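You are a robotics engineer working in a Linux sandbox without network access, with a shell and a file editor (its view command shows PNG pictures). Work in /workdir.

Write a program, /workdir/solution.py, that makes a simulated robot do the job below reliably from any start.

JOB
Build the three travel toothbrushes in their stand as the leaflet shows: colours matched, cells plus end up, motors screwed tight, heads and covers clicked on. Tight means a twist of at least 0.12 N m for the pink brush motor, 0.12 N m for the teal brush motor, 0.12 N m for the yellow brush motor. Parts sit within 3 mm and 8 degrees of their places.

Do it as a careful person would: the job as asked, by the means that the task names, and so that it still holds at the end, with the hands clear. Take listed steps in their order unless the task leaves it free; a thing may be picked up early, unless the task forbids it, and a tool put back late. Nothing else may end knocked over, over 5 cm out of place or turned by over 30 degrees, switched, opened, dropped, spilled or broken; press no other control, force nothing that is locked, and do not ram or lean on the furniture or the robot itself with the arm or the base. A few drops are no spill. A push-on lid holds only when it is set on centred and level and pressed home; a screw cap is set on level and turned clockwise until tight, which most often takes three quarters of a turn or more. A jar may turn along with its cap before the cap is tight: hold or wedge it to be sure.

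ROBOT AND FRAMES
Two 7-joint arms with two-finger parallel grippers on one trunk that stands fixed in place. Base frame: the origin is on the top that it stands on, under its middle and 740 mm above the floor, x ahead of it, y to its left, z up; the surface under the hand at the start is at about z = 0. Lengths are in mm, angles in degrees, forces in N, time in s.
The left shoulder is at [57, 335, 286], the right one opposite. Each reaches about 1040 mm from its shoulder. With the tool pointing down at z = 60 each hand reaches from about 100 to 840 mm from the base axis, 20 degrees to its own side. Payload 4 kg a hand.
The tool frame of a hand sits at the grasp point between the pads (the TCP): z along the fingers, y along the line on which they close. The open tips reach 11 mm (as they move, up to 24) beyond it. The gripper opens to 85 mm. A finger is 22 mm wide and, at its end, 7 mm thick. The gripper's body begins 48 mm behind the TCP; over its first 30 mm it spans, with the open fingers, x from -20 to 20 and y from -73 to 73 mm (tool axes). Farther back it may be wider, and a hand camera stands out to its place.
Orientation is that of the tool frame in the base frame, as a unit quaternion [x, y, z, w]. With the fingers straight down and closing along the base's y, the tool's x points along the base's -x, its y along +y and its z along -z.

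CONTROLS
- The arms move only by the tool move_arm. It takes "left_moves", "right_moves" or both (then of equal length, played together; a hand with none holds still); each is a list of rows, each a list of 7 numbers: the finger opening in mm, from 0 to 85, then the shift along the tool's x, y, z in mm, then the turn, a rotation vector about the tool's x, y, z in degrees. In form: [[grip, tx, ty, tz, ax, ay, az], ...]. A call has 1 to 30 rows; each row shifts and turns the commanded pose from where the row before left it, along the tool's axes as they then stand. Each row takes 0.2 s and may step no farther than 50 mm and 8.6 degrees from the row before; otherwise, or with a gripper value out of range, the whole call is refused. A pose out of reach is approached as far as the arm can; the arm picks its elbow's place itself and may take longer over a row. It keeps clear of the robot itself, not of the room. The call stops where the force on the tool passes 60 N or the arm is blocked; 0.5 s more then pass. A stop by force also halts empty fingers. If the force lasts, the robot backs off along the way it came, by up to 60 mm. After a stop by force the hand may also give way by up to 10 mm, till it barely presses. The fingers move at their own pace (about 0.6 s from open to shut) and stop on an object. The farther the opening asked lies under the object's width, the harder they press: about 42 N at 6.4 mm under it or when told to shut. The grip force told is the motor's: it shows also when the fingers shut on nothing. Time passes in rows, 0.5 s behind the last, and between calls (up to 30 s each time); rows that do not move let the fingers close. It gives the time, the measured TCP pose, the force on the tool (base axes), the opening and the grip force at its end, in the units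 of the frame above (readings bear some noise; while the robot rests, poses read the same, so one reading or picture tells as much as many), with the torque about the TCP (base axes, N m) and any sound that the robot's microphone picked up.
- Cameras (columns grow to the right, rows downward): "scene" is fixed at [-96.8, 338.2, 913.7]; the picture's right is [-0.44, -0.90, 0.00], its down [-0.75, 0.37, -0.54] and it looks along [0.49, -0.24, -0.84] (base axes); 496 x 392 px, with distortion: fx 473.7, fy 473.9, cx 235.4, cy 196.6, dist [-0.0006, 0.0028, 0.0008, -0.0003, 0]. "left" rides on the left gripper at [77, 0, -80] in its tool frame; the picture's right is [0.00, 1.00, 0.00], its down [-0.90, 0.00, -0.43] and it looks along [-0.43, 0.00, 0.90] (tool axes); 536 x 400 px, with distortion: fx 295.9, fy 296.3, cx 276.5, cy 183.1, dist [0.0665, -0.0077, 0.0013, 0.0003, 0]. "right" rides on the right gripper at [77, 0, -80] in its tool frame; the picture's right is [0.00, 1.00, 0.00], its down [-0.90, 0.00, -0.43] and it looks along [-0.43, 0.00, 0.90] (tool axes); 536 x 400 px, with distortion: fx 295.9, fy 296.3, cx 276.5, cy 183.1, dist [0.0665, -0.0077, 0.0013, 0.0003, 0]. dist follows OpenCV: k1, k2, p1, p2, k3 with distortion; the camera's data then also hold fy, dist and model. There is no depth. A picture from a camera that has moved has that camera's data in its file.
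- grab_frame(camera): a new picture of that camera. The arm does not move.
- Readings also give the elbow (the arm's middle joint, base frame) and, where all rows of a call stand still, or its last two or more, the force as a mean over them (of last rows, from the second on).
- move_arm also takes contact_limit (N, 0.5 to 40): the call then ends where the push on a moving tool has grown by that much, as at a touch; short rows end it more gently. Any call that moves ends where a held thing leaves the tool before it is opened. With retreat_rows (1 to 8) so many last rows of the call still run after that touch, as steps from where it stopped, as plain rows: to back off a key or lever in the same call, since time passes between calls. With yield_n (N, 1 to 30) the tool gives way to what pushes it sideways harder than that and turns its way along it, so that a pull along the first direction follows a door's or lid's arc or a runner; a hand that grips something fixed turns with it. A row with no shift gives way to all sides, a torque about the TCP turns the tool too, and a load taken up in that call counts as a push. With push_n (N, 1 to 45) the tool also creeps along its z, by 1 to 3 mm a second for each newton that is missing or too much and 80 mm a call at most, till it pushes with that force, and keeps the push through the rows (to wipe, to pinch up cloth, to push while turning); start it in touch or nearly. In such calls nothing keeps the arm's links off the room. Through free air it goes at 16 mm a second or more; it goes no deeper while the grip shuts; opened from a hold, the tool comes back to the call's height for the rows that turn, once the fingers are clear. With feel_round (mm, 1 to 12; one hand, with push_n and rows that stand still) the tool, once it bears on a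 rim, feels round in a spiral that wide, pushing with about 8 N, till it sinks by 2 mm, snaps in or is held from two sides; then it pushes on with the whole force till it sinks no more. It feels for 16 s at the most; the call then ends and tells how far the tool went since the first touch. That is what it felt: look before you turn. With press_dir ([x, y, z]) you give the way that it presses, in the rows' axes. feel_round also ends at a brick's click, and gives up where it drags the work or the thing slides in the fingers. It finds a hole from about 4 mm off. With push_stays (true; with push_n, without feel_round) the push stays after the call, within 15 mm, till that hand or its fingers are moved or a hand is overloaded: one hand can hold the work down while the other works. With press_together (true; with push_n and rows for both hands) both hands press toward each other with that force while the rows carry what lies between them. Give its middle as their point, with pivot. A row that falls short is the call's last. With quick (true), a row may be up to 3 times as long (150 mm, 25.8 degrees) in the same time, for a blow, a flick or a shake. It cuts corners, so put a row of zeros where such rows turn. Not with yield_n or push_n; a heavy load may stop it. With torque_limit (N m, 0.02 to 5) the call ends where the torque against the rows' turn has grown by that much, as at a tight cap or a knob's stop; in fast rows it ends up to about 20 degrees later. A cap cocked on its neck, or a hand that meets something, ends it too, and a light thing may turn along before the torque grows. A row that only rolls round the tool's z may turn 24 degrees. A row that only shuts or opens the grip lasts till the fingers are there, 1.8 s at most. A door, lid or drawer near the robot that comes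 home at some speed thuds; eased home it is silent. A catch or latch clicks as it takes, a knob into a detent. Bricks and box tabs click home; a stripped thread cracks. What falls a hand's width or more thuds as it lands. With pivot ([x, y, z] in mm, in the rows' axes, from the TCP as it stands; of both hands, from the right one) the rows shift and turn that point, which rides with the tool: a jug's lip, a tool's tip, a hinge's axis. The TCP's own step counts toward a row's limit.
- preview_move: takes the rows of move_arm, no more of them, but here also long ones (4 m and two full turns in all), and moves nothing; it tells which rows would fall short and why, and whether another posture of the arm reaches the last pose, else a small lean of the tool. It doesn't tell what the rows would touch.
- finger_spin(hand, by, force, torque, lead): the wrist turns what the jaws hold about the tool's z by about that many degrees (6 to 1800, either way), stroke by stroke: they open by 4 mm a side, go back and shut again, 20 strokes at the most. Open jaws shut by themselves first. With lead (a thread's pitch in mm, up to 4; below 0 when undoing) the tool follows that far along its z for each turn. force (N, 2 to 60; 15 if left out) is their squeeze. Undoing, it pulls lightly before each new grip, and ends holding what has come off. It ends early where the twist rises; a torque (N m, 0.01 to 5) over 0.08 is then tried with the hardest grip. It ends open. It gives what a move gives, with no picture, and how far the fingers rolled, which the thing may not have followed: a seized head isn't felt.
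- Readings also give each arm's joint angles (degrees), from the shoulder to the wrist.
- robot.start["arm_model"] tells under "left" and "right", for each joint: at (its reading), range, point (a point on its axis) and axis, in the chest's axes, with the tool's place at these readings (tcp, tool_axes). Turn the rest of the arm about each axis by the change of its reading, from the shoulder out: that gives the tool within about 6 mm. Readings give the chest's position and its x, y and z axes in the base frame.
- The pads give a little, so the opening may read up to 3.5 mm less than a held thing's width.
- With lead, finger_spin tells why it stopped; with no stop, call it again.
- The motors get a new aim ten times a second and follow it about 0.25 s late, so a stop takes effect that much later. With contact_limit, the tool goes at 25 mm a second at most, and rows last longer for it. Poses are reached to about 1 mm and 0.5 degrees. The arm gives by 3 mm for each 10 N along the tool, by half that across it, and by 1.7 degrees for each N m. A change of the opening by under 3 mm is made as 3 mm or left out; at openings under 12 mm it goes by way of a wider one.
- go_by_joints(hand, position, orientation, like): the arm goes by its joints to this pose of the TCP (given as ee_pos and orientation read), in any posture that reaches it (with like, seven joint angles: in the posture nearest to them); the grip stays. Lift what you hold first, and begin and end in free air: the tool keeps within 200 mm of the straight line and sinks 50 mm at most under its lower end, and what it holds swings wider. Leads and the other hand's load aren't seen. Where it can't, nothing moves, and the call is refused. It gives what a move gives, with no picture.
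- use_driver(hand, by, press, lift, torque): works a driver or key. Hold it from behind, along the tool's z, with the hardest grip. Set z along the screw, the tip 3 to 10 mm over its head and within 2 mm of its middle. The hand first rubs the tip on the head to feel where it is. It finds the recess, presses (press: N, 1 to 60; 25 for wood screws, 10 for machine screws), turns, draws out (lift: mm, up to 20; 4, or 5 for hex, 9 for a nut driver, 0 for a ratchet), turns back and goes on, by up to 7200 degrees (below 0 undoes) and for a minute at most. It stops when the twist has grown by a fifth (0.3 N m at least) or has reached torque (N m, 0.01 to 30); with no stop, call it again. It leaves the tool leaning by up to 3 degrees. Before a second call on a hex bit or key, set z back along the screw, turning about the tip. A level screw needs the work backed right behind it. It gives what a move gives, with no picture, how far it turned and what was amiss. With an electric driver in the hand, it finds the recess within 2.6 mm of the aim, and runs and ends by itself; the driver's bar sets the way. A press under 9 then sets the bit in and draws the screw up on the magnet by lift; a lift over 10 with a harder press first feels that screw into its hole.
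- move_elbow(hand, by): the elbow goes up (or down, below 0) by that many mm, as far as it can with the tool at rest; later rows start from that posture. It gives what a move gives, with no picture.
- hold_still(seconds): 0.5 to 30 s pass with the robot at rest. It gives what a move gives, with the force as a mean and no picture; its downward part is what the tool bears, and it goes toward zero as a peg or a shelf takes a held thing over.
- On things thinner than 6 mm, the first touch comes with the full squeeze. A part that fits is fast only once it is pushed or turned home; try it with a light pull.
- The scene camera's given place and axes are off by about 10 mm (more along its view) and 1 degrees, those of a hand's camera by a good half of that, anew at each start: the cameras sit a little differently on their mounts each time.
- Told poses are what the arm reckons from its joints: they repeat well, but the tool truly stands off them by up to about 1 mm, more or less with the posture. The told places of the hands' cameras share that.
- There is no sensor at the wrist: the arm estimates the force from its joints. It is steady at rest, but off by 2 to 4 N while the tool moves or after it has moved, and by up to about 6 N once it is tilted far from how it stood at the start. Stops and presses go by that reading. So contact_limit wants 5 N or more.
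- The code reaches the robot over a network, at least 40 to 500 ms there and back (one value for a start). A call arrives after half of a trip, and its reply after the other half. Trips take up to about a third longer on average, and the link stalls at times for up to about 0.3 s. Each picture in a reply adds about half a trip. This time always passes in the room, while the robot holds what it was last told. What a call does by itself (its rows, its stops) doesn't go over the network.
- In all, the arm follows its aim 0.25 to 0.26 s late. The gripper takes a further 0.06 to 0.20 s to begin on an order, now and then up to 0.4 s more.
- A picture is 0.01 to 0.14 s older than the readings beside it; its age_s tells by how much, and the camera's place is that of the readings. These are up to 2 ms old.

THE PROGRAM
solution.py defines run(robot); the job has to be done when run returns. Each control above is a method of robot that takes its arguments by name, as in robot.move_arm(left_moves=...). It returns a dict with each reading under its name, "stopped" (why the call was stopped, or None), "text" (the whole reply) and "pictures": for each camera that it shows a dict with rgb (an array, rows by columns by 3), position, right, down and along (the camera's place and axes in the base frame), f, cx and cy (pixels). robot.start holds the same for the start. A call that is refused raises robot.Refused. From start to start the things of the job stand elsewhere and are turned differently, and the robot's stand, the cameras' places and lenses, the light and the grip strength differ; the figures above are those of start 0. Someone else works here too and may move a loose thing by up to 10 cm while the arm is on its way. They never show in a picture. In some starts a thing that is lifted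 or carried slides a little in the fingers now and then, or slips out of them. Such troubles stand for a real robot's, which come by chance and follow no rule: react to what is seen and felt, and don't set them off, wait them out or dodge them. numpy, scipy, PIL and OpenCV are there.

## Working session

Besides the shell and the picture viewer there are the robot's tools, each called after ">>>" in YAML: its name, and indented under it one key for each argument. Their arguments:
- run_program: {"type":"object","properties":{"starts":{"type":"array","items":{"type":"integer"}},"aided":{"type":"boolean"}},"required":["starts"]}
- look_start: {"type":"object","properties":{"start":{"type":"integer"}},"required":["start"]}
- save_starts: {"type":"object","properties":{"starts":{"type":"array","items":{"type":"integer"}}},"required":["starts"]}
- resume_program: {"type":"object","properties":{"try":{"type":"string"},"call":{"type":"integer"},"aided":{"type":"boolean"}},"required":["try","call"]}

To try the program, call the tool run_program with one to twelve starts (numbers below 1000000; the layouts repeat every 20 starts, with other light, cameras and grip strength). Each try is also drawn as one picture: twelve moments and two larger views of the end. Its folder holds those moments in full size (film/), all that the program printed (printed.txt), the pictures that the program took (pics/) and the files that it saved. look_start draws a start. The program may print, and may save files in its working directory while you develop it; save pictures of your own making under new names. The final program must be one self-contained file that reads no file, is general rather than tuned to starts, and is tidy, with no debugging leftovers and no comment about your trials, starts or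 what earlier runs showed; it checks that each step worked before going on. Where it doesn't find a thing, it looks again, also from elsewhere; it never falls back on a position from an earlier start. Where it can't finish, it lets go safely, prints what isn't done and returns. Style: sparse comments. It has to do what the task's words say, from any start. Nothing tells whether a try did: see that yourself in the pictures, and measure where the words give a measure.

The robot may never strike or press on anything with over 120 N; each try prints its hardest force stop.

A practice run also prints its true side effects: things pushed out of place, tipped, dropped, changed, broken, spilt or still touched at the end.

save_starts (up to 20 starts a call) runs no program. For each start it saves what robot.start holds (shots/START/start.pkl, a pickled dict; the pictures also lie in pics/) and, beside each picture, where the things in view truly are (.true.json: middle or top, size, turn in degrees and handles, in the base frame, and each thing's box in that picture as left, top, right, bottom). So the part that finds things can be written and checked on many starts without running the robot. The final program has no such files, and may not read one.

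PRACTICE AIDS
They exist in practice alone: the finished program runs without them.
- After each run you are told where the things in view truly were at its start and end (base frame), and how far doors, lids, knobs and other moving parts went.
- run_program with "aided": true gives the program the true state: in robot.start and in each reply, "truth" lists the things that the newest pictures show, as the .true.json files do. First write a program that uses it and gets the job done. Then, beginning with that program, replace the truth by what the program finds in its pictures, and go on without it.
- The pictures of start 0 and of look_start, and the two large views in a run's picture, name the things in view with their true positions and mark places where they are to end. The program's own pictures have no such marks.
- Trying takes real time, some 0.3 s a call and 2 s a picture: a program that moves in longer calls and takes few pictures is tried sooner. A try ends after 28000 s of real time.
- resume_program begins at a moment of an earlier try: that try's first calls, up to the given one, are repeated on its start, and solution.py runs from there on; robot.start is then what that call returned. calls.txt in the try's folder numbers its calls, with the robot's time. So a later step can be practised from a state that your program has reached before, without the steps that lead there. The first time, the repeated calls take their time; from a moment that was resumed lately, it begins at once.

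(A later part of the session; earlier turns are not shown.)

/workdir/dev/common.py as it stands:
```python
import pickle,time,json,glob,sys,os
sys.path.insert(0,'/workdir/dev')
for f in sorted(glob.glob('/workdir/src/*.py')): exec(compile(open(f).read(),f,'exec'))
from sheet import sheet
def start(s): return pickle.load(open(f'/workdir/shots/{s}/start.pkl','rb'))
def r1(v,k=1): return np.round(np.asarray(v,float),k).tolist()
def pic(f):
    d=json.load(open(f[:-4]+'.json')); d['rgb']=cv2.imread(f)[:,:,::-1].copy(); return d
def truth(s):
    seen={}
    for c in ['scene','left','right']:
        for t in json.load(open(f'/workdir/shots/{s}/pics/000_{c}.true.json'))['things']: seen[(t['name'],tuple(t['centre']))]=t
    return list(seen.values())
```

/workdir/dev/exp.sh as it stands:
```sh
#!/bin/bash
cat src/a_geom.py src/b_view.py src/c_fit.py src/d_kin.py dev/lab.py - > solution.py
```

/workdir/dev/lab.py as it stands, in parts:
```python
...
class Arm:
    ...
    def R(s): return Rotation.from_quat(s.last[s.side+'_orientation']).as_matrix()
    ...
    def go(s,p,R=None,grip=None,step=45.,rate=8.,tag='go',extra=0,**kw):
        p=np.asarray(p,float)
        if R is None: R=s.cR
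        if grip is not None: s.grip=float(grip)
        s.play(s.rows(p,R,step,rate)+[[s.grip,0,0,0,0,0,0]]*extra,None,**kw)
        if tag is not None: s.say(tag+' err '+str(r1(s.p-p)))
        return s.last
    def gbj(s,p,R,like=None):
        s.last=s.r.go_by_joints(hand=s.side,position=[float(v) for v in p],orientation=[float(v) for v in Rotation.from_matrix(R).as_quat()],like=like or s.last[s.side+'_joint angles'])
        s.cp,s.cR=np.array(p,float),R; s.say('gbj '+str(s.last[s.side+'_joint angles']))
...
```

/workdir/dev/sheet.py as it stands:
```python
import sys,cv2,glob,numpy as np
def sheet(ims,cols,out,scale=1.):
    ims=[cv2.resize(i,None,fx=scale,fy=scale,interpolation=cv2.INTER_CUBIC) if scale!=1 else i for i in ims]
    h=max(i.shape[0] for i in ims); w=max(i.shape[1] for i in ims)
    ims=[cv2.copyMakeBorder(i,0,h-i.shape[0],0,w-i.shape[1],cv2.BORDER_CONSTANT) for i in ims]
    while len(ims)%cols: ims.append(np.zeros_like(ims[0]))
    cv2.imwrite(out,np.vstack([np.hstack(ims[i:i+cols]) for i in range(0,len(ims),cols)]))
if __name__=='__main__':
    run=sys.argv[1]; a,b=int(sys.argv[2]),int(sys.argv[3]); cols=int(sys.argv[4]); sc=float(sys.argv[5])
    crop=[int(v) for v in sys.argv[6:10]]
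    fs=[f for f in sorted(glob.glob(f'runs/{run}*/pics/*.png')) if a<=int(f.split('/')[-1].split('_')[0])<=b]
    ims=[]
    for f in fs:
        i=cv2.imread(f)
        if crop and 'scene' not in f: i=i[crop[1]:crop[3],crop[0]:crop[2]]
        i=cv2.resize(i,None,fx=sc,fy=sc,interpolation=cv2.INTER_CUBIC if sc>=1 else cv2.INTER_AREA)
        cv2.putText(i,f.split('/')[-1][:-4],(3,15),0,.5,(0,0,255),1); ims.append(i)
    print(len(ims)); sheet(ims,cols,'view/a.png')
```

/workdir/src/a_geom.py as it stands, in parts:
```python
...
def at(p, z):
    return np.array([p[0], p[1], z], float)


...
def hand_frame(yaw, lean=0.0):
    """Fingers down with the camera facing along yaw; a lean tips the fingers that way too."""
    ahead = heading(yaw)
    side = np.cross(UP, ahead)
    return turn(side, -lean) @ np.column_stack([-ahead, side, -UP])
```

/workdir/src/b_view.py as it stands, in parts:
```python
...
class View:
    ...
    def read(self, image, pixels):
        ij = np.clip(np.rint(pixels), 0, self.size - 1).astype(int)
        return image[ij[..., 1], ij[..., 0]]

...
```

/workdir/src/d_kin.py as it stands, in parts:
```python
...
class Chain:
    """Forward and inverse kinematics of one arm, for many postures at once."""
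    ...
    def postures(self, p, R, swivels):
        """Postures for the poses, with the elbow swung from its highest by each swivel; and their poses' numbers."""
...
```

View /workdir/view/a.png

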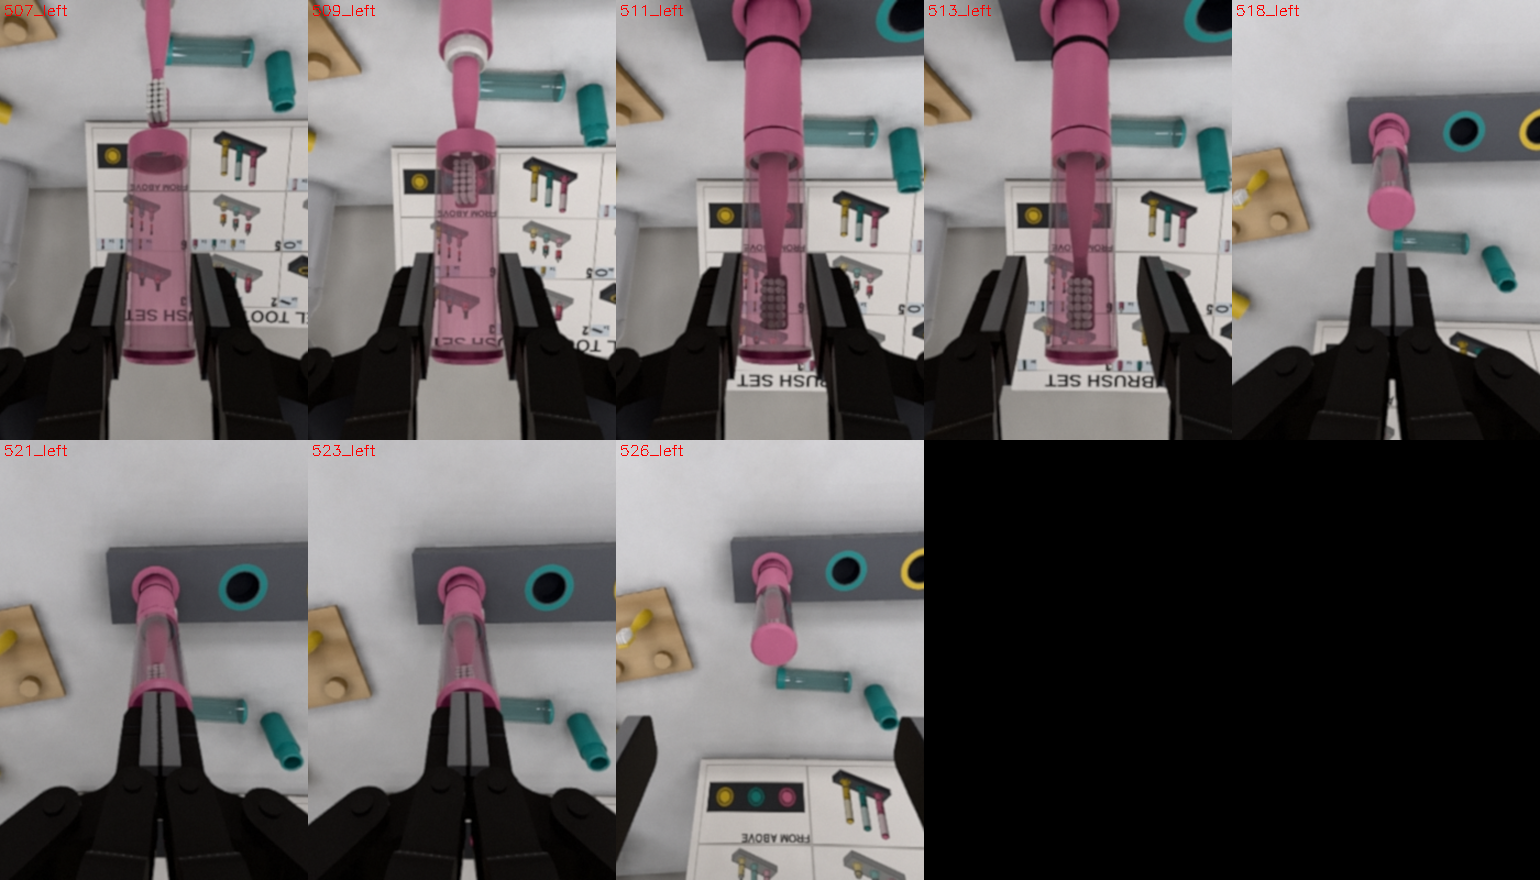

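```bash
cd /workdir && python - <<'EOF'
exec(open('dev/common.py').read())
s=start(0); ch=Chain(s,'left'); print(ch.upper,ch.fore,ch.hand,ch.shoulder,ch.low,ch.high); print(r1(ch.points))
for k in range(20):
    s=start(k); T=truth(k)
    st=[t for t in T if 'stand' in t['name']][:1]
    print(k,'L',r1(s['left_ee_pos'],0),r1(s['left_elbow'],0),'R',r1(s['right_ee_pos'],0),r1(s['right_elbow'],0),'stand',[(t['centre'][:2],t['yaw']) for t in st],'cells',[t['tilt'] for t in T if 'cell' in t['name']],'h',[t['tilt'] for t in T if 'handle' in t['name']],'m',[t['tilt'] for t in T if 'motor' in t['name']],'c',[t['tilt'] for t in T if 'cover' in t['name']],r1(s['chest position'],0))
EOF
```

```text
420.7751175467088 314.3732650440908 309.49998408643387 [ 59.668 329.924 285.8  ] [-175. -126. -175.    2. -175. -117. -175.] [175. 126. 175. 145. 175. 117. 175.]
[[59.7, 329.9, 157.5], [59.6, 335.3, 285.8], [59.6, 341.6, 496.2], [59.6, 335.3, 706.6], [59.6, 328.9, 915.0], [59.5, 328.8, 1020.9], [59.5, 328.6, 1188.4]]
0 L [474.0, 268.0, 300.0] [215.0, 439.0, 661.0] R [435.0, -150.0, 333.0] [192.0, -344.0, 685.0] stand [([438.0, 73.0], -4.0)] cells [0, 0, 0] h [0, 0, 0] m [90, 90] c [90, 90] [-0.0, -0.0, 286.0]
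1 L [515.0, 286.0, 246.0] [236.0, 159.0, 628.0] R [440.0, -134.0, 320.0] [202.0, -333.0, 682.0] stand [([462.0, 67.0], -85.0)] cells [0, 0, 0] h [0, 0, 0] m [90, 90] c [90, 90] [-0.0, 0.0, 286.0]
2 L [438.0, 142.0, 252.0] [215.0, 332.0, 677.0] R [401.0, -224.0, 341.0] [121.0, -356.0, 701.0] stand [([465.0, -144.0], 174.0)] cells [0, 0, 0] h [0, 0, 0] m [90, 90] c [90, 90] [0.0, -0.0, 286.0]
3 L [440.0, 133.0, 332.0] [192.0, 322.0, 685.0] R [484.0, -246.0, 320.0] [232.0, -432.0, 656.0] stand [([365.0, -114.0], 0.0)] cells [0, 0, 0] h [0, 0, 0] m [90, 90] c [90, 90] [-0.0, 0.0, 286.0]
4 L [415.0, 351.0, 310.0] [198.0, 578.0, 597.0] R [374.0, -40.0, 313.0] [160.0, -260.0, 689.0] stand [([329.0, 93.0], -101.0)] cells [0, 0, 0] h [0, 0, 0] m [90, 90] c [90, 90] [-0.0, -0.0, 286.0]
5 L [482.0, 250.0, 279.0] [211.0, 384.0, 675.0] R [453.0, -82.0, 310.0] [219.0, -286.0, 673.0] stand [([447.0, 81.0], -109.0)] cells [0, 0, 0] h [0, 0, 0] m [90, 90] c [90] [0.0, 0.0, 286.0]
6 L [477.0, 362.0, 282.0] [190.0, 269.0, 681.0] R [375.0, -24.0, 329.0] [161.0, -249.0, 686.0] stand [([420.0, 131.0], 105.0)] cells [0, 0, 0] h [0, 0, 0] m [90, 90] c [90, 90] [-0.0, -0.0, 286.0]
7 L [436.0, 325.0, 328.0] [180.0, 509.0, 647.0] R [442.0, -127.0, 261.0] [224.0, -328.0, 674.0] stand [([412.0, 9.0], -175.0)] cells [0, 90] h [0, 0] m [90, 90, 90] c [90, 90] [0.0, -0.0, 286.0]
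8 L [454.0, 503.0, 291.0] [201.0, 335.0, 682.0] R [376.0, 6.0, 295.0] [173.0, -223.0, 677.0] stand [([262.0, 203.0], -96.0)] cells [0, 0, 0] h [0, 0, 0] m [90, 90] c [90, 90] [0.0, 0.0, 286.0]
9 L [434.0, 328.0, 319.0] [219.0, 556.0, 603.0] R [448.0, -103.0, 296.0] [224.0, -313.0, 673.0] stand [([405.0, 32.0], 177.0)] cells [0, 0, 0] h [0, 0, 0] m [90, 90] c [90, 90] [-0.0, -0.0, 286.0]
10 L [436.0, 146.0, 299.0] [202.0, 342.0, 682.0] R [484.0, -248.0, 266.0] [249.0, -445.0, 644.0] stand [([237.0, 5.0], -102.0)] cells [0, 0, 0] h [0, 0, 0] m [90, 90] c [90, 90] [-0.0, -0.0, 286.0]
11 L [413.0, 203.0, 285.0] [172.0, 382.0, 688.0] R [433.0, -156.0, 310.0] [197.0, -353.0, 683.0] stand [([434.0, 26.0], -92.0)] cells [0, 0, 0] h [0, 0, 0] m [90, 90] c [90, 90] [-0.0, 0.0, 286.0]
12 L [467.0, 278.0, 285.0] [240.0, 493.0, 629.0] R [372.0, -56.0, 335.0] [153.0, -277.0, 693.0] stand [([423.0, -6.0], -16.0)] cells [0, 0, 0] h [0, 0, 0] m [90, 90] c [90, 90] [-0.0, 0.0, 286.0]
13 L [443.0, 121.0, 281.0] [229.0, 336.0, 671.0] R [479.0, -258.0, 336.0] [234.0, -456.0, 648.0] stand [([401.0, 24.0], -100.0)] cells [0, 0, 0] h [0, 0, 0] m [90, 90] c [90, 90] [0.0, -0.0, 286.0]
14 L [437.0, 324.0, 319.0] [245.0, 81.0, 571.0] R [452.0, -84.0, 341.0] [206.0, -279.0, 677.0] stand [([436.0, 61.0], -169.0)] cells [0, 0, 0] h [0, 0, 0] m [90, 90] c [90, 90] [0.0, -0.0, 286.0]
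15 L [434.0, 615.0, 280.0] [212.0, 407.0, 671.0] R [374.0, 35.0, 310.0] [171.0, -199.0, 670.0] stand [([251.0, 229.0], -15.0)] cells [0, 0, 0] h [0, 0, 0] m [90, 90] c [90] [-0.0, -0.0, 286.0]
16 L [369.0, 274.0, 339.0] [183.0, 528.0, 636.0] R [535.0, -97.0, 257.0] [300.0, -296.0, 630.0] stand [([444.0, 59.0], 180.0)] cells [0, 0, 0] h [0, 0, 0] m [90, 90] c [90, 90] [0.0, -0.0, 286.0]
17 L [537.0, 85.0, 293.0] [297.0, 286.0, 631.0] R [434.0, -328.0, 306.0] [203.0, -542.0, 620.0] stand [([396.0, -193.0], 166.0)] cells [0, 0, 0] h [0, 0, 0] m [90, 90] c [90, 90] [0.0, 0.0, 286.0]
18 L [500.0, 213.0, 298.0] [262.0, 415.0, 645.0] R [418.0, -192.0, 272.0] [181.0, -371.0, 687.0] stand [([374.0, 126.0], -5.0)] cells [0, 0, 0] h [0, 0, 0] m [90, 90] c [90, 90] [-0.0, -0.0, 286.0]
19 L [441.0, 129.0, 313.0] [204.0, 327.0, 681.0] R [425.0, -176.0, 270.0] [196.0, -365.0, 682.0] stand [([315.0, 68.0], -95.0)] cells [0, 0, 0] h [0, 0, 0] m [90, 90] c [90, 90] [0.0, -0.0, 286.0]
```

```bash
cd /workdir && dev/exp.sh <<'EOF'
def run(robot):
    arms=[Arm(robot,s,np.zeros(6)) for s in ('left','right')]; pics=[]
    for A in arms: A.go(at(A.p,420),step=25)
    for A,s in zip(arms,(1,-1)):
        ch=Chain(robot.start,A.side)
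        def hop(p,R,near):
            q,_=ch.postures(np.array([p],float),R[None],np.array([0.])); q=q[(q[:,5]>0)&(abs(q[:,2])<90)]
            if not len(q): print('none',p); return False
            A.gbj(np.array(p,float),R,like=[float(v) for v in q[0]]); return True
        for (x,y),ys in (((450,170),((10,15),(90,0),(180,0),(260,0))),((250,200),((250,0),(180,0),(100,0),(20,0)))):
            for yaw,lean in ys:
                if hop((x,y*s,420),hand_frame(yaw,lean),None):
                    o=robot.grab_frame(camera=A.side); pics.append(dict(o['pictures'][A.side],side=A.side,truth=o.get('truth'),read={k:v for k,v in A.last.items() if k not in ('text','truth','pictures')},other={k:v for k,v in arms[s>0].last.items() if 'joint' in k}))
        hop((380,300*s,480),hand_frame(90),None)
    pickle.dump(pics,open('shots.pkl','wb'))
EOF
```

```text
(no output)
```

>>> run_program:
  starts: [0,1,5,7]
  aided: true

```text
start 0: the program ran to its end; ended at 110 s after 36 calls; force stops 0; side effects: none; picture: runs/020_start0/film.png
truly, at the start (base frame, mm): stone toothbrush stand middle [438.0, 73.0, 12.0], turned -4.0 degrees; pink brush handle middle [448.0, -1.0, 29.0], turned -146.0 degrees; battery cell middle [650.0, 126.0, 25.0], turned -49.0 degrees; black seal ring middle [718.0, 16.0, 19.0], turned 180.0 degrees; teal brush handle middle [481.0, -85.0, 29.0], turned 86.0 degrees; battery cell middle [646.0, -23.0, 33.0], turned 38.0 degrees; black seal ring middle [660.0, 16.0, 19.0], turned 180.0 degrees; yellow brush handle middle [748.0, 95.0, 29.0], turned 164.0 degrees; battery cell middle [589.0, 147.0, 25.0], turned -99.0 degrees; black seal ring middle [602.0, 16.0, 19.0], turned 180.0 degrees; pink brush motor middle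 [221.0, 206.0, 13.0], turned 139.0 degrees; pink brush head middle [174.0, 29.0, 42.0], turned -173.0 degrees; pink brush cover middle [320.0, -32.0, 13.0], turned 78.0 degrees; teal brush motor middle [111.0, 159.0, 13.0], turned -26.0 degrees; teal brush head middle [117.0, 22.0, 42.0], turned -173.0 degrees; teal brush cover middle [406.0, -56.0, 13.0], turned -7.0 degrees
truly, at the end (base frame, mm): stone toothbrush stand middle [438.0, 73.0, 12.0], turned -4.0 degrees; pink brush handle middle [448.0, -1.0, 29.0], turned -146.0 degrees; battery cell middle [650.0, 126.0, 25.0], turned -49.0 degrees; black seal ring middle [718.0, 16.0, 19.0], turned 180.0 degrees; teal brush handle middle [481.0, -85.0, 29.0], turned 86.0 degrees; battery cell middle [646.0, -23.0, 33.0], turned 38.0 degrees; black seal ring middle [660.0, 16.0, 19.0], turned 180.0 degrees; yellow brush handle middle [748.0, 95.0, 29.0], turned 164.0 degrees; battery cell middle [589.0, 147.0, 25.0], turned -99.0 degrees; black seal ring middle [602.0, 16.0, 19.0], turned 180.0 degrees; pink brush motor middle [221.0, 206.0, 13.0], turned 139.0 degrees; pink brush head middle [174.0, 29.0, 42.0], turned -173.0 degrees; pink brush cover middle [320.0, -32.0, 13.0], turned 78.0 degrees; teal brush motor middle [111.0, 159.0, 13.0], turned -26.0 degrees; teal brush head middle [117.0, 22.0, 42.0], turned -173.0 degrees; teal brush cover middle [406.0, -56.0, 13.0], turned -7.0 degrees
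 
[6.6] gbj [25.4, 6.0, -4.0, 81.3, 9.8, 81.2, 140.2] p [450.1, 170.1, 420.4] F [0.1, -0.1, -1.5] M [0.13, 0.02, 0.09] w 85.2 gf 0.1 
[11.2] gbj [23.4, 14.9, 1.6, 68.2, -0.2, 96.7, 68.3] p [449.9, 169.8, 420.4] F [-0.5, 1.0, -0.6] M [-0.15, 0.0, -0.01] w 85.2 gf 0.0 
[16.7] gbj [22.7, 15.2, 1.0, 68.0, -0.3, 96.9, -21.8] p [450.5, 170.4, 419.5] F [0.6, -0.6, -1.0] M [0.14, 0.11, 0.01] w 85.2 gf 0.1 
[21.7] gbj [23.7, 14.9, 2.1, 68.4, -0.5, 96.5, -101.8] p [450.1, 169.3, 419.8] F [-0.7, -0.1, -1.2] M [-0.02, -0.13, 0.0] w 85.2 gf 0.1 
[23.8] gbj [32.2, -11.5, -1.7, 95.7, -0.1, 95.4, -103.9] p [250.0, 199.5, 419.8] F [0.2, 0.1, -0.8] M [-0.05, 0.11, -0.01] w 85.2 gf 0.0 
[28.3] gbj [33.3, -11.2, -0.6, 95.7, -0.1, 95.6, -34.0] p [250.2, 199.9, 419.4] F [-0.3, 0.2, 0.3] M [0.03, -0.08, 0.02] w 85.2 gf 0.1 
[33.3] gbj [35.9, -11.4, 1.1, 95.7, 0.4, 95.6, 45.3] p [250.0, 199.5, 419.9] F [-0.8, 0.3, -1.1] M [0.05, -0.1, -0.02] w 85.2 gf 0.0 
[38.3] gbj [35.8, -11.4, 1.3, 95.8, 0.2, 95.5, 125.3] p [250.1, 199.7, 419.5] F [-0.1, 1.3, -0.5] M [-0.08, 0.01, -0.06] w 85.2 gf 0.1 
[41.3] gbj [14.3, 2.4, 9.9, 72.3, -0.5, 105.5, 85.5] p [380.2, 300.1, 479.8] F [-0.6, -0.9, -0.9] M [0.12, -0.09, 0.01] w 85.2 gf 0.0 
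[43.9] gbj [23.0, 4.2, -2.3, 83.4, 4.3, 78.2, 164.2] p [449.9, -170.3, 420.1] F [0.5, -1.0, 0.9] M [0.26, 0.14, -0.01] w 85.2 gf 0.0 
[58.7] gbj [23.4, 14.9, 1.8, 68.2, -0.5, 96.7, -111.5] p [450.2, -169.8, 420.4] F [0.3, -0.5, 0.2] M [0.15, 0.15, 0.03] w 85.2 gf 0.0 
[64.2] gbj [20.8, 15.2, -2.0, 67.9, 0.6, 97.0, -22.9] p [450.1, -170.4, 420.2] F [0.6, -0.1, 1.3] M [-0.01, -0.04, -0.05] w 85.2 gf 0.2 
[69.2] gbj [21.4, 15.2, -0.9, 68.0, 0.1, 96.9, 57.8] p [450.1, -169.9, 419.8] F [-1.1, 0.0, 0.3] M [0.03, -0.18, 0.01] w 85.2 gf 0.1 
[71.3] gbj [31.9, -11.3, -1.6, 95.5, -0.3, 95.8, 36.8] p [249.8, -200.1, 420.7] F [-0.5, -0.9, 0.5] M [0.23, -0.11, 0.01] w 85.2 gf 0.1 
[75.8] gbj [30.0, -11.3, -2.8, 95.7, -0.7, 95.6, -32.6] p [250.1, -200.2, 419.6] F [-1.0, -0.2, -1.1] M [0.05, -0.19, -0.02] w 85.2 gf 0.0 
[80.8] gbj [31.2, -11.4, -1.9, 95.6, -0.5, 95.6, -112.8] p [250.0, -200.1, 420.2] F [-0.2, -1.0, -0.7] M [0.2, -0.04, 0.02] w 85.2 gf 0.1 
[95.8] gbj [36.1, -11.3, 1.6, 95.6, 0.3, 95.8, 165.7] p [249.8, -200.0, 419.9] F [0.0, 1.3, 0.5] M [-0.17, -0.07, 0.12] w 85.2 gf 0.1 ['the right upper arm leant on something, up to 26 N']
[109.8] gbj [6.8, 2.3, 2.0, 72.3, -0.2, 105.2, -94.8] p [379.9, -300.4, 480.3] F [-1.3, -0.1, -0.7] M [-0.1, -0.3, -0.06] w 85.2 gf 0.1

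start 1: the program ran to its end; ended at 127 s after 36 calls; force stops 0; side effects: none; picture: runs/020_start1/film.png
truly, at the start (base frame, mm): stone toothbrush stand middle [462.0, 67.0, 12.0], turned -85.0 degrees; pink brush handle middle [329.0, -94.0, 29.0], turned 26.0 degrees; battery cell middle [46.0, -159.0, 25.0], turned -18.0 degrees; black seal ring middle [110.0, -62.0, 19.0], turned -4.0 degrees; teal brush handle middle [276.0, 150.0, 29.0], turned -154.0 degrees; battery cell middle [215.0, -281.0, 25.0], turned 148.0 degrees; black seal ring middle [168.0, -65.0, 19.0], turned -4.0 degrees; yellow brush handle middle [235.0, -186.0, 29.0], turned 166.0 degrees; battery cell middle [411.0, -69.0, 25.0], turned 164.0 degrees; black seal ring middle [226.0, -69.0, 19.0], turned -4.0 degrees; pink brush motor middle [438.0, -192.0, 13.0], turned 171.0 degrees; pink brush head middle [640.0, -16.0, 42.0], turned 0.0 degrees; pink brush cover middle [702.0, 188.0, 13.0], turned -82.0 degrees; teal brush motor middle [763.0, -145.0, 13.0], turned 135.0 degrees; teal brush head middle [698.0, -16.0, 42.0], turned 0.0 degrees; teal brush cover middle [812.0, 44.0, 13.0], turned -82.0 degrees
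truly, at the end (base frame, mm): stone toothbrush stand middle [462.0, 67.0, 12.0], turned -85.0 degrees; pink brush handle middle [329.0, -94.0, 29.0], turned 26.0 degrees; battery cell middle [46.0, -159.0, 25.0], turned -18.0 degrees; black seal ring middle [110.0, -62.0, 19.0], turned -4.0 degrees; teal brush handle middle [276.0, 150.0, 29.0], turned -154.0 degrees; battery cell middle [215.0, -281.0, 25.0], turned 148.0 degrees; black seal ring middle [168.0, -65.0, 19.0], turned -4.0 degrees; yellow brush handle middle [235.0, -186.0, 29.0], turned 166.0 degrees; battery cell middle [411.0, -69.0, 25.0], turned 164.0 degrees; black seal ring middle [226.0, -69.0, 19.0], turned -4.0 degrees; pink brush motor middle [438.0, -192.0, 13.0], turned 171.0 degrees; pink brush head middle [640.0, -16.0, 42.0], turned 0.0 degrees; pink brush cover middle [702.0, 188.0, 13.0], turned -82.0 degrees; teal brush motor middle [763.0, -145.0, 13.0], turned 135.0 degrees; teal brush head middle [698.0, -16.0, 42.0], turned 0.0 degrees; teal brush cover middle [812.0, 44.0, 13.0], turned -82.0 degrees
439.6, -133.8, 420.0] F [0.7, 0.2, 0.2] M [-0.15, 0.21, -0.09] w 85.2 gf 0.2 
[19.9] gbj [30.4, 5.9, 1.6, 81.3, 9.4, 81.3, 140.5] p [450.3, 170.0, 420.3] F [1.2, 0.7, 0.7] M [0.09, 0.21, -0.13] w 85.2 gf 0.2 
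[24.7] gbj [21.6, 15.2, -0.6, 68.0, 0.0, 96.8, 67.8] p [450.5, 169.8, 419.6] F [1.6, 0.0, 0.3] M [0.05, 0.31, -0.07] w 85.2 gf 0.0 
[30.4] gbj [23.9, 15.0, 2.6, 68.3, -0.8, 96.7, -21.4] p [450.3, 169.6, 419.6] F [0.1, 0.2, 1.2] M [0.1, -0.08, -0.04] w 85.2 gf 0.0 
[35.6] gbj [22.5, 15.0, 0.6, 68.2, -0.2, 96.7, -102.0] p [450.4, 169.7, 419.9] F [1.2, 1.0, 1.9] M [-0.17, 0.29, -0.1] w 85.2 gf 0.1 
[38.0] gbj [31.6, -11.4, -2.0, 95.7, -0.2, 95.5, -103.6] p [249.7, 199.9, 419.9] F [0.7, 1.1, 1.1] M [-0.05, 0.18, 0.07] w 85.2 gf 0.0 
[42.8] gbj [35.2, -11.2, 0.6, 95.7, 0.3, 95.8, -34.9] p [249.7, 199.7, 419.5] F [0.8, 0.3, 2.7] M [-0.08, 0.16, 0.06] w 85.2 gf 0.0 
[48.0] gbj [34.5, -11.2, 0.2, 95.6, 0.2, 95.8, 45.9] p [250.0, 199.9, 419.9] F [0.2, 0.9, 0.7] M [-0.05, 0.1, -0.09] w 85.2 gf 0.0 
[53.3] gbj [35.0, -11.3, 0.6, 95.7, 0.1, 95.7, 125.5] p [249.9, 199.7, 419.6] F [1.0, 0.6, 2.0] M [-0.1, 0.24, -0.14] w 85.2 gf 0.0 
[56.5] gbj [13.1, 2.4, 8.5, 72.3, -0.3, 105.5, 85.1] p [379.8, 299.9, 479.9] F [-0.4, 0.5, 2.8] M [0.02, -0.12, 0.0] w 85.2 gf 0.0 
[59.0] gbj [22.6, 4.1, -2.6, 83.4, 4.2, 77.9, 164.5] p [450.1, -170.0, 420.4] F [0.4, 0.1, -0.4] M [-0.01, 0.26, 0.02] w 85.2 gf 0.1 
[74.2] gbj [23.3, 14.8, 1.8, 68.4, -0.5, 96.5, -111.5] p [450.0, -169.7, 420.0] F [-0.8, 0.3, -0.7] M [0.08, -0.18, -0.03] w 85.2 gf 0.0 
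[79.9] gbj [21.7, 15.1, -0.7, 68.1, 0.2, 96.8, -22.6] p [450.0, -169.8, 419.9] F [-0.8, -0.6, -0.5] M [0.15, -0.06, 0.1] w 85.2 gf 0.1 
[85.1] gbj [19.8, 15.2, -3.3, 68.0, 0.8, 96.9, 57.0] p [450.0, -169.8, 420.2] F [-0.4, -0.2, -0.4] M [0.0, 0.08, -0.06] w 85.2 gf 0.0 
[87.6] gbj [32.7, -11.6, -1.1, 95.8, -0.1, 95.4, 36.4] p [249.9, -199.5, 420.1] F [0.6, 0.5, -1.2] M [0.15, 0.19, 0.16] w 85.2 gf 0.0 
[92.2] gbj [30.6, -11.3, -2.6, 95.7, -0.5, 95.6, -33.1] p [250.0, -200.0, 419.6] F [-0.6, -1.0, -0.1] M [0.3, -0.01, -0.09] w 85.2 gf 0.0 
[97.5] gbj [31.2, -11.3, -1.8, 95.7, -0.5, 95.6, -113.0] p [250.0, -200.2, 419.7] F [-0.2, -0.5, -0.1] M [0.1, 0.08, 0.1] w 85.2 gf 0.0 
[112.6] gbj [35.5, -11.3, 1.1, 95.7, 0.1, 95.6, 165.4] p [249.8, -199.8, 419.9] F [0.4, -0.2, -1.3] M [0.09, 0.25, 0.02] w 85.2 gf 0.0 
[126.9] gbj [6.9, 2.3, 1.8, 72.2, -0.1, 105.3, -94.9] p [379.7, -299.4, 480.3] F [-0.2, -0.3, -1.1] M [-0.02, 0.0, 0.04] w 85.2 gf 0.1

start 5: the program ran to its end; ended at 109 s after 36 calls; force stops 0; side effects: none; picture: runs/020_start5/film.png
truly, at the start (base frame, mm): stone toothbrush stand middle [447.0, 81.0, 12.0], turned -109.0 degrees; pink brush handle middle [292.0, 110.0, 29.0], turned 166.0 degrees; battery cell middle [262.0, 381.0, 25.0], turned -148.0 degrees; black seal ring middle [387.0, 354.0, 19.0], turned -82.0 degrees; teal brush handle middle [244.0, 153.0, 29.0], turned 73.0 degrees; battery cell middle [233.0, 339.0, 25.0], turned 153.0 degrees; black seal ring middle [396.0, 296.0, 19.0], turned -82.0 degrees; yellow brush handle middle [250.0, 453.0, 29.0], turned 167.0 degrees; battery cell middle [208.0, 210.0, 25.0], turned -155.0 degrees; black seal ring middle [404.0, 239.0, 19.0], turned -82.0 degrees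; pink brush head middle [326.0, -220.0, 42.0], turned -73.0 degrees; pink brush cover middle [482.0, -244.0, 13.0], turned 22.0 degrees; teal brush motor middle [270.0, 224.0, 13.0], turned -22.0 degrees; teal brush head middle [343.0, -276.0, 42.0], turned -73.0 degrees; yellow brush motor middle [189.0, -2.0, 13.0], turned -61.0 degrees; yellow brush head middle [309.0, -164.0, 42.0], turned -73.0 degrees
truly, at the end (base frame, mm): stone toothbrush stand middle [447.0, 81.0, 12.0], turned -109.0 degrees; pink brush handle middle [292.0, 110.0, 29.0], turned 166.0 degrees; battery cell middle [262.0, 381.0, 25.0], turned -148.0 degrees; black seal ring middle [387.0, 354.0, 19.0], turned -82.0 degrees; teal brush handle middle [244.0, 153.0, 29.0], turned 73.0 degrees; battery cell middle [233.0, 339.0, 25.0], turned 153.0 degrees; black seal ring middle [396.0, 296.0, 19.0], turned -82.0 degrees; yellow brush handle middle [250.0, 453.0, 29.0], turned 167.0 degrees; battery cell middle [208.0, 210.0, 25.0], turned -155.0 degrees; black seal ring middle [404.0, 239.0, 19.0], turned -82.0 degrees; pink brush motor middle [112.0, 41.0, 13.0], turned 6.0 degrees; pink brush head middle [326.0, -220.0, 42.0], turned -73.0 degrees; pink brush cover middle [482.0, -244.0, 13.0], turned 22.0 degrees; teal brush motor middle [270.0, 224.0, 13.0], turned -22.0 degrees; teal brush head middle [343.0, -276.0, 42.0], turned -73.0 degrees; teal brush cover middle [111.0, -117.0, 13.0], turned -137.0 degrees
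-0.8, -0.2] M [0.11, -0.1, 0.01] w 85.3 gf 0.0 
[6.1] gbj [27.3, 6.0, -2.1, 81.3, 10.0, 81.2, 140.0] p [450.1, 169.7, 420.0] F [-0.7, 0.1, -0.9] M [0.07, 0.03, -0.13] w 85.3 gf 0.1 
[10.7] gbj [21.4, 15.0, -1.0, 68.3, 0.2, 96.6, 67.9] p [449.7, 170.1, 419.5] F [-0.1, -0.1, 0.3] M [-0.11, 0.02, -0.19] w 85.3 gf 0.0 
[16.1] gbj [23.2, 14.9, 1.6, 68.3, -0.4, 96.8, -21.5] p [449.4, 170.2, 420.1] F [-1.7, 0.0, 0.3] M [0.03, -0.23, -0.03] w 85.3 gf 0.1 
[21.1] gbj [24.3, 14.8, 3.0, 68.5, -0.6, 96.5, -101.4] p [449.8, 170.2, 419.8] F [-1.5, -0.2, -0.7] M [-0.02, -0.12, -0.13] w 85.3 gf 0.0 
[23.3] gbj [32.2, -11.5, -1.2, 95.7, -0.4, 95.7, -103.3] p [249.4, 200.5, 420.1] F [0.1, -0.6, -0.1] M [0.28, -0.01, -0.16] w 85.3 gf 0.2 
[27.9] gbj [35.3, -11.3, 0.8, 95.7, 0.2, 95.7, -34.5] p [249.9, 199.9, 419.8] F [-0.2, 0.7, -1.2] M [0.04, 0.0, -0.12] w 85.3 gf 0.1 
[32.8] gbj [34.2, -11.3, -0.1, 95.7, 0.1, 95.6, 45.6] p [250.3, 199.8, 419.9] F [-1.1, -0.2, -0.5] M [-0.13, -0.12, -0.19] w 85.3 gf 0.2 
[37.8] gbj [36.3, -11.5, 1.6, 95.9, 0.4, 95.5, 125.2] p [250.2, 200.3, 419.6] F [-0.8, -1.4, -0.3] M [0.21, 0.04, 0.12] w 85.3 gf 0.1 
[40.8] gbj [16.2, 2.4, 12.0, 72.3, -0.6, 105.6, 85.5] p [380.2, 300.1, 479.8] F [-1.2, -0.8, -1.1] M [-0.05, -0.2, -0.04] w 85.3 gf 0.1 
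[42.8] gbj [22.0, 4.0, -3.1, 83.6, 3.9, 77.8, 164.8] p [449.5, -170.2, 419.9] F [0.0, -1.1, -0.6] M [0.12, 0.1, 0.11] w 85.3 gf 0.1 
[57.6] gbj [22.8, 15.0, 0.8, 68.2, 0.0, 96.6, -112.1] p [450.4, -169.8, 419.9] F [-2.1, 1.1, -1.1] M [-0.21, -0.2, -0.03] w 85.3 gf 0.0 
[63.1] gbj [20.1, 15.2, -3.1, 68.0, 0.9, 96.8, -22.9] p [450.1, -170.1, 419.9] F [-0.7, -1.5, 0.0] M [0.27, 0.03, -0.09] w 85.3 gf 0.2 
[68.1] gbj [21.2, 15.0, -1.4, 68.1, 0.4, 96.7, 57.3] p [450.1, -170.0, 420.2] F [0.4, 0.0, -0.3] M [-0.04, 0.1, 0.07] w 85.3 gf 0.1 
[70.2] gbj [33.5, -11.4, -0.4, 95.6, -0.1, 95.8, 36.1] p [249.6, -200.4, 420.3] F [0.8, 1.8, 1.5] M [-0.3, 0.31, -0.08] w 85.3 gf 0.0 
[74.7] gbj [31.1, -11.3, -1.9, 95.7, -0.6, 95.6, -33.0] p [250.2, -200.1, 419.7] F [0.6, 0.6, -0.7] M [-0.09, 0.3, -0.02] w 85.3 gf 0.0 
[79.6] gbj [30.2, -11.3, -2.6, 95.7, -0.6, 95.6, -113.0] p [250.3, -200.1, 419.7] F [-0.5, -1.3, -0.7] M [0.23, 0.03, -0.13] w 85.3 gf 0.0 
[94.6] gbj [34.5, -11.5, 0.4, 95.8, -0.1, 95.5, 165.8] p [249.7, -199.8, 420.1] F [-0.4, -1.4, -0.9] M [0.13, 0.06, -0.02] w 85.3 gf 0.1 
[108.6] gbj [8.1, 2.3, 3.3, 72.4, -0.2, 105.2, -95.0] p [380.0, -300.2, 479.7] F [-1.2, 2.3, 0.5] M [-0.26, -0.05, -0.11] w 85.3 gf 0.0

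start 7: the program ran to its end; ended at 113 s after 36 calls; force stops 0; side effects: none; picture: runs/020_start7/film.png
truly, at the start (base frame, mm): stone toothbrush stand middle [412.0, 9.0, 12.0], turned -175.0 degrees; pink brush handle middle [347.0, 85.0, 29.0], turned 172.0 degrees; battery cell middle [845.0, -69.0, 25.0], turned -177.0 degrees; black seal ring middle [726.0, 49.0, 18.0], turned 179.0 degrees; teal brush handle middle [486.0, 181.0, 29.0], turned 57.0 degrees; battery cell middle [675.0, -83.0, 7.0], turned -104.0 degrees; black seal ring middle [666.0, 42.0, 19.0], turned -176.0 degrees; black seal ring middle [608.0, 38.0, 19.0], turned -175.0 degrees; pink brush motor middle [288.0, 213.0, 13.0], turned -179.0 degrees; pink brush head middle [162.0, 58.0, 42.0], turned -178.0 degrees; pink brush cover middle [9.0, 119.0, 13.0], turned -163.0 degrees; teal brush motor middle [464.0, 103.0, 13.0], turned -1.0 degrees; teal brush head middle [104.0, 56.0, 42.0], turned -178.0 degrees; yellow brush motor middle [307.0, 149.0, 13.0], turned -165.0 degrees; yellow brush head middle [220.0, 60.0, 42.0], turned -178.0 degrees; yellow brush cover middle [60.0, 216.0, 13.0], turned -147.0 degrees
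truly, at the end (base frame, mm): stone toothbrush stand middle [412.0, 9.0, 12.0], turned -175.0 degrees; pink brush handle middle [347.0, 85.0, 29.0], turned 172.0 degrees; battery cell middle [845.0, -69.0, 25.0], turned -177.0 degrees; black seal ring middle [726.0, 49.0, 18.0], turned 179.0 degrees; teal brush handle middle [486.0, 181.0, 29.0], turned 57.0 degrees; battery cell middle [675.0, -83.0, 7.0], turned -104.0 degrees; black seal ring middle [666.0, 42.0, 19.0], turned -176.0 degrees; battery cell middle [460.0, -62.0, 25.0], turned -91.0 degrees; black seal ring middle [608.0, 38.0, 19.0], turned -175.0 degrees; pink brush motor middle [288.0, 213.0, 13.0], turned -179.0 degrees; pink brush head middle [162.0, 58.0, 42.0], turned -178.0 degrees; pink brush cover middle [9.0, 119.0, 13.0], turned -163.0 degrees; teal brush motor middle [464.0, 103.0, 13.0], turned -1.0 degrees; teal brush head middle [104.0, 56.0, 42.0], turned -178.0 degrees; yellow brush motor middle [307.0, 149.0, 13.0], turned -165.0 degrees; yellow brush head middle [220.0, 60.0, 42.0], turned -178.0 degrees
420.8] F [0.6, 0.3, -0.5] M [-0.12, 0.01, -0.13] w 85.1 gf 0.0 
[8.5] gbj [27.9, 5.8, -1.1, 81.5, 9.5, 80.9, 140.7] p [450.5, 169.4, 419.9] F [-0.3, -0.7, 1.0] M [0.06, 0.02, 0.14] w 85.1 gf 0.0 
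[13.2] gbj [22.5, 15.2, 0.2, 67.9, 0.1, 97.0, 67.9] p [450.3, 169.5, 420.4] F [0.8, -1.0, -0.8] M [0.34, 0.17, 0.03] w 85.1 gf 0.0 
[18.8] gbj [23.6, 15.0, 2.3, 68.1, -0.8, 96.9, -21.4] p [449.7, 170.0, 420.0] F [0.7, -0.8, 0.2] M [0.12, 0.14, 0.07] w 85.1 gf 0.1 
[23.8] gbj [22.9, 15.0, 1.1, 68.3, -0.3, 96.7, -101.7] p [449.9, 170.1, 419.7] F [-0.9, -0.4, -1.4] M [0.05, -0.01, -0.02] w 85.1 gf 0.1 
[26.0] gbj [31.8, -11.3, -1.7, 95.6, -0.3, 95.8, -103.7] p [249.3, 200.1, 420.2] F [1.2, -1.6, -0.4] M [0.33, 0.3, 0.13] w 85.1 gf 0.2 
[30.6] gbj [35.1, -11.1, 0.6, 95.6, 0.2, 95.8, -34.6] p [250.0, 199.4, 419.7] F [0.5, -0.6, -0.4] M [0.07, 0.31, 0.12] w 85.1 gf 0.1 
[35.6] gbj [35.4, -11.4, 0.9, 95.7, 0.2, 95.6, 45.6] p [249.8, 199.6, 419.9] F [-0.5, 0.0, -0.7] M [-0.03, 0.03, 0.03] w 85.1 gf 0.1 
[40.7] gbj [34.6, -11.3, 0.2, 95.7, 0.2, 95.6, 125.8] p [249.8, 199.7, 419.6] F [0.5, -0.9, 0.0] M [0.2, 0.06, 0.16] w 85.1 gf 0.0 
[43.8] gbj [17.6, 2.2, 13.6, 72.5, -0.8, 105.4, 85.6] p [380.4, 300.8, 479.8] F [0.1, -1.3, -0.8] M [0.22, 0.09, 0.09] w 85.1 gf 0.1 
[46.2] gbj [22.8, 4.0, -2.3, 83.7, 4.1, 77.8, 164.5] p [449.7, -170.0, 420.0] F [0.3, 1.1, -0.9] M [-0.2, 0.03, -0.02] w 85.1 gf 0.1 
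[61.1] gbj [22.6, 15.0, 0.8, 68.1, -0.3, 96.9, -111.7] p [450.0, -169.9, 420.5] F [-0.9, -0.6, -0.7] M [0.21, -0.27, 0.05] w 85.1 gf 0.0 
[66.7] gbj [20.5, 15.1, -2.3, 68.1, 0.5, 96.7, -22.9] p [450.0, -170.3, 419.8] F [-0.9, -0.4, -1.4] M [0.06, -0.12, 0.08] w 85.1 gf 0.0 
[71.7] gbj [21.1, 15.1, -1.4, 68.1, 0.3, 96.8, 57.5] p [450.0, -170.0, 419.9] F [0.6, -0.4, -2.1] M [0.13, 0.13, -0.03] w 85.1 gf 0.0 
[73.9] gbj [33.0, -11.4, -0.8, 95.7, -0.2, 95.7, 36.2] p [249.2, -199.6, 420.1] F [0.5, 1.0, -0.9] M [-0.04, 0.19, -0.09] w 85.1 gf 0.0 
[78.5] gbj [30.3, -11.3, -2.6, 95.6, -0.6, 95.6, -32.9] p [250.4, -199.7, 420.0] F [0.0, 0.8, -0.1] M [-0.16, -0.04, -0.1] w 85.1 gf 0.1 
[83.5] gbj [30.9, -11.2, -2.2, 95.6, -0.5, 95.7, -113.3] p [250.1, -199.7, 420.0] F [0.0, 0.1, -0.4] M [-0.1, -0.06, 0.09] w 85.1 gf 0.0 
[98.6] gbj [35.8, -11.4, 1.1, 95.8, 0.4, 95.5, 165.0] p [250.2, -199.5, 419.6] F [0.2, 0.9, -1.4] M [-0.12, -0.08, -0.09] w 85.1 gf 0.1 
[112.7] gbj [6.8, 2.3, 2.1, 72.3, -0.3, 105.2, -94.5] p [379.8, -300.2, 479.6] F [-0.6, 0.2, -1.4] M [0.04, -0.12, -0.03] w 85.1 gf 0.1
```

```bash
cd /workdir; ls runs | tail -4; cut -c1-150 runs/020_start0/printed.txt; python dev/sheet.py 020 1 999 4 0.72
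```

```text
020_start0
020_start1
020_start5
020_start7
[1.6] go err [-0.7, -0.6, 0.3] p [473.0, 267.4, 420.3] F [0.9, 0.1, -1.3] M [0.0, 0.0, 0.04] w 85.2 gf 0.0 
[3.0] go err [-0.7, -0.4, 0.0] p [434.2, -150.3, 420.0] F [-0.3, -0.7, 0.6] M [0.18, -0.09, -0.03] w 85.2 gf 0.1 
[6.6] gbj [25.4, 6.0, -4.0, 81.3, 9.8, 81.2, 140.2] p [450.1, 170.1, 420.4] F [0.1, -0.1, -1.5] M [0.13, 0.02, 0.09] w 85.2 gf 0.1 
[11.2] gbj [23.4, 14.9, 1.6, 68.2, -0.2, 96.7, 68.3] p [449.9, 169.8, 420.4] F [-0.5, 1.0, -0.6] M [-0.15, 0.0, -0.01] w 85.2 gf 0.0 
[16.7] gbj [22.7, 15.2, 1.0, 68.0, -0.3, 96.9, -21.8] p [450.5, 170.4, 419.5] F [0.6, -0.6, -1.0] M [0.14, 0.11, 0.01] w 85.2 gf 0.1 
[21.7] gbj [23.7, 14.9, 2.1, 68.4, -0.5, 96.5, -101.8] p [450.1, 169.3, 419.8] F [-0.7, -0.1, -1.2] M [-0.02, -0.13, 0.0] w 85.2 gf 0.1 
[23.8] gbj [32.2, -11.5, -1.7, 95.7, -0.1, 95.4, -103.9] p [250.0, 199.5, 419.8] F [0.2, 0.1, -0.8] M [-0.05, 0.11, -0.01] w 85.2 gf 0.0 
[28.3] gbj [33.3, -11.2, -0.6, 95.7, -0.1, 95.6, -34.0] p [250.2, 199.9, 419.4] F [-0.3, 0.2, 0.3] M [0.03, -0.08, 0.02] w 85.2 gf 0.1 
[33.3] gbj [35.9, -11.4, 1.1, 95.7, 0.4, 95.6, 45.3] p [250.0, 199.5, 419.9] F [-0.8, 0.3, -1.1] M [0.05, -0.1, -0.02] w 85.2 gf 0.0 
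[38.3] gbj [35.8, -11.4, 1.3, 95.8, 0.2, 95.5, 125.3] p [250.1, 199.7, 419.5] F [-0.1, 1.3, -0.5] M [-0.08, 0.01, -0.06] w 85.2 gf 0.1 
[41.3] gbj [14.3, 2.4, 9.9, 72.3, -0.5, 105.5, 85.5] p [380.2, 300.1, 479.8] F [-0.6, -0.9, -0.9] M [0.12, -0.09, 0.01] w 85.2 gf 0.0 
[43.9] gbj [23.0, 4.2, -2.3, 83.4, 4.3, 78.2, 164.2] p [449.9, -170.3, 420.1] F [0.5, -1.0, 0.9] M [0.26, 0.14, -0.01] w 85.2 gf 0.0 
[58.7] gbj [23.4, 14.9, 1.8, 68.2, -0.5, 96.7, -111.5] p [450.2, -169.8, 420.4] F [0.3, -0.5, 0.2] M [0.15, 0.15, 0.03] w 85.2 gf 0.0 
[64.2] gbj [20.8, 15.2, -2.0, 67.9, 0.6, 97.0, -22.9] p [450.1, -170.4, 420.2] F [0.6, -0.1, 1.3] M [-0.01, -0.04, -0.05] w 85.2 gf 0.2 
[69.2] gbj [21.4, 15.2, -0.9, 68.0, 0.1, 96.9, 57.8] p [450.1, -169.9, 419.8] F [-1.1, 0.0, 0.3] M [0.03, -0.18, 0.01] w 85.2 gf 0.1 
[71.3] gbj [31.9, -11.3, -1.6, 95.5, -0.3, 95.8, 36.8] p [249.8, -200.1, 420.7] F [-0.5, -0.9, 0.5] M [0.23, -0.11, 0.01] w 85.2 gf 0.1 
[75.8] gbj [30.0, -11.3, -2.8, 95.7, -0.7, 95.6, -32.6] p [250.1, -200.2, 419.6] F [-1.0, -0.2, -1.1] M [0.05, -0.19, -0.02] w 85.2 gf 0.0 
[80.8] gbj [31.2, -11.4, -1.9, 95.6, -0.5, 95.6, -112.8] p [250.0, -200.1, 420.2] F [-0.2, -1.0, -0.7] M [0.2, -0.04, 0.02] w 85.2 gf 0.1 
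[95.8] gbj [36.1, -11.3, 1.6, 95.6, 0.3, 95.8, 165.7] p [249.8, -200.0, 419.9] F [0.0, 1.3, 0.5] M [-0.17, -0.07, 0.12] w 85.2 gf 0.1 ['the right uppe
[109.8] gbj [6.8, 2.3, 2.0, 72.3, -0.2, 105.2, -94.8] p [379.9, -300.4, 480.3] F [-1.3, -0.1, -0.7] M [-0.1, -0.3, -0.06] w 85.2 gf 0.1 
64
```

View /workdir/view/a.png

```text
read_image /workdir/view/a.png failed: ret.returncode=1, ret.stderr=b'convert: the picture is 1544x4608 pixels; each side may be at most 4096\n'
```

```bash
cd /workdir && python dev/sheet.py 020_start0 1 999 4 0.72
```

```text
16
```

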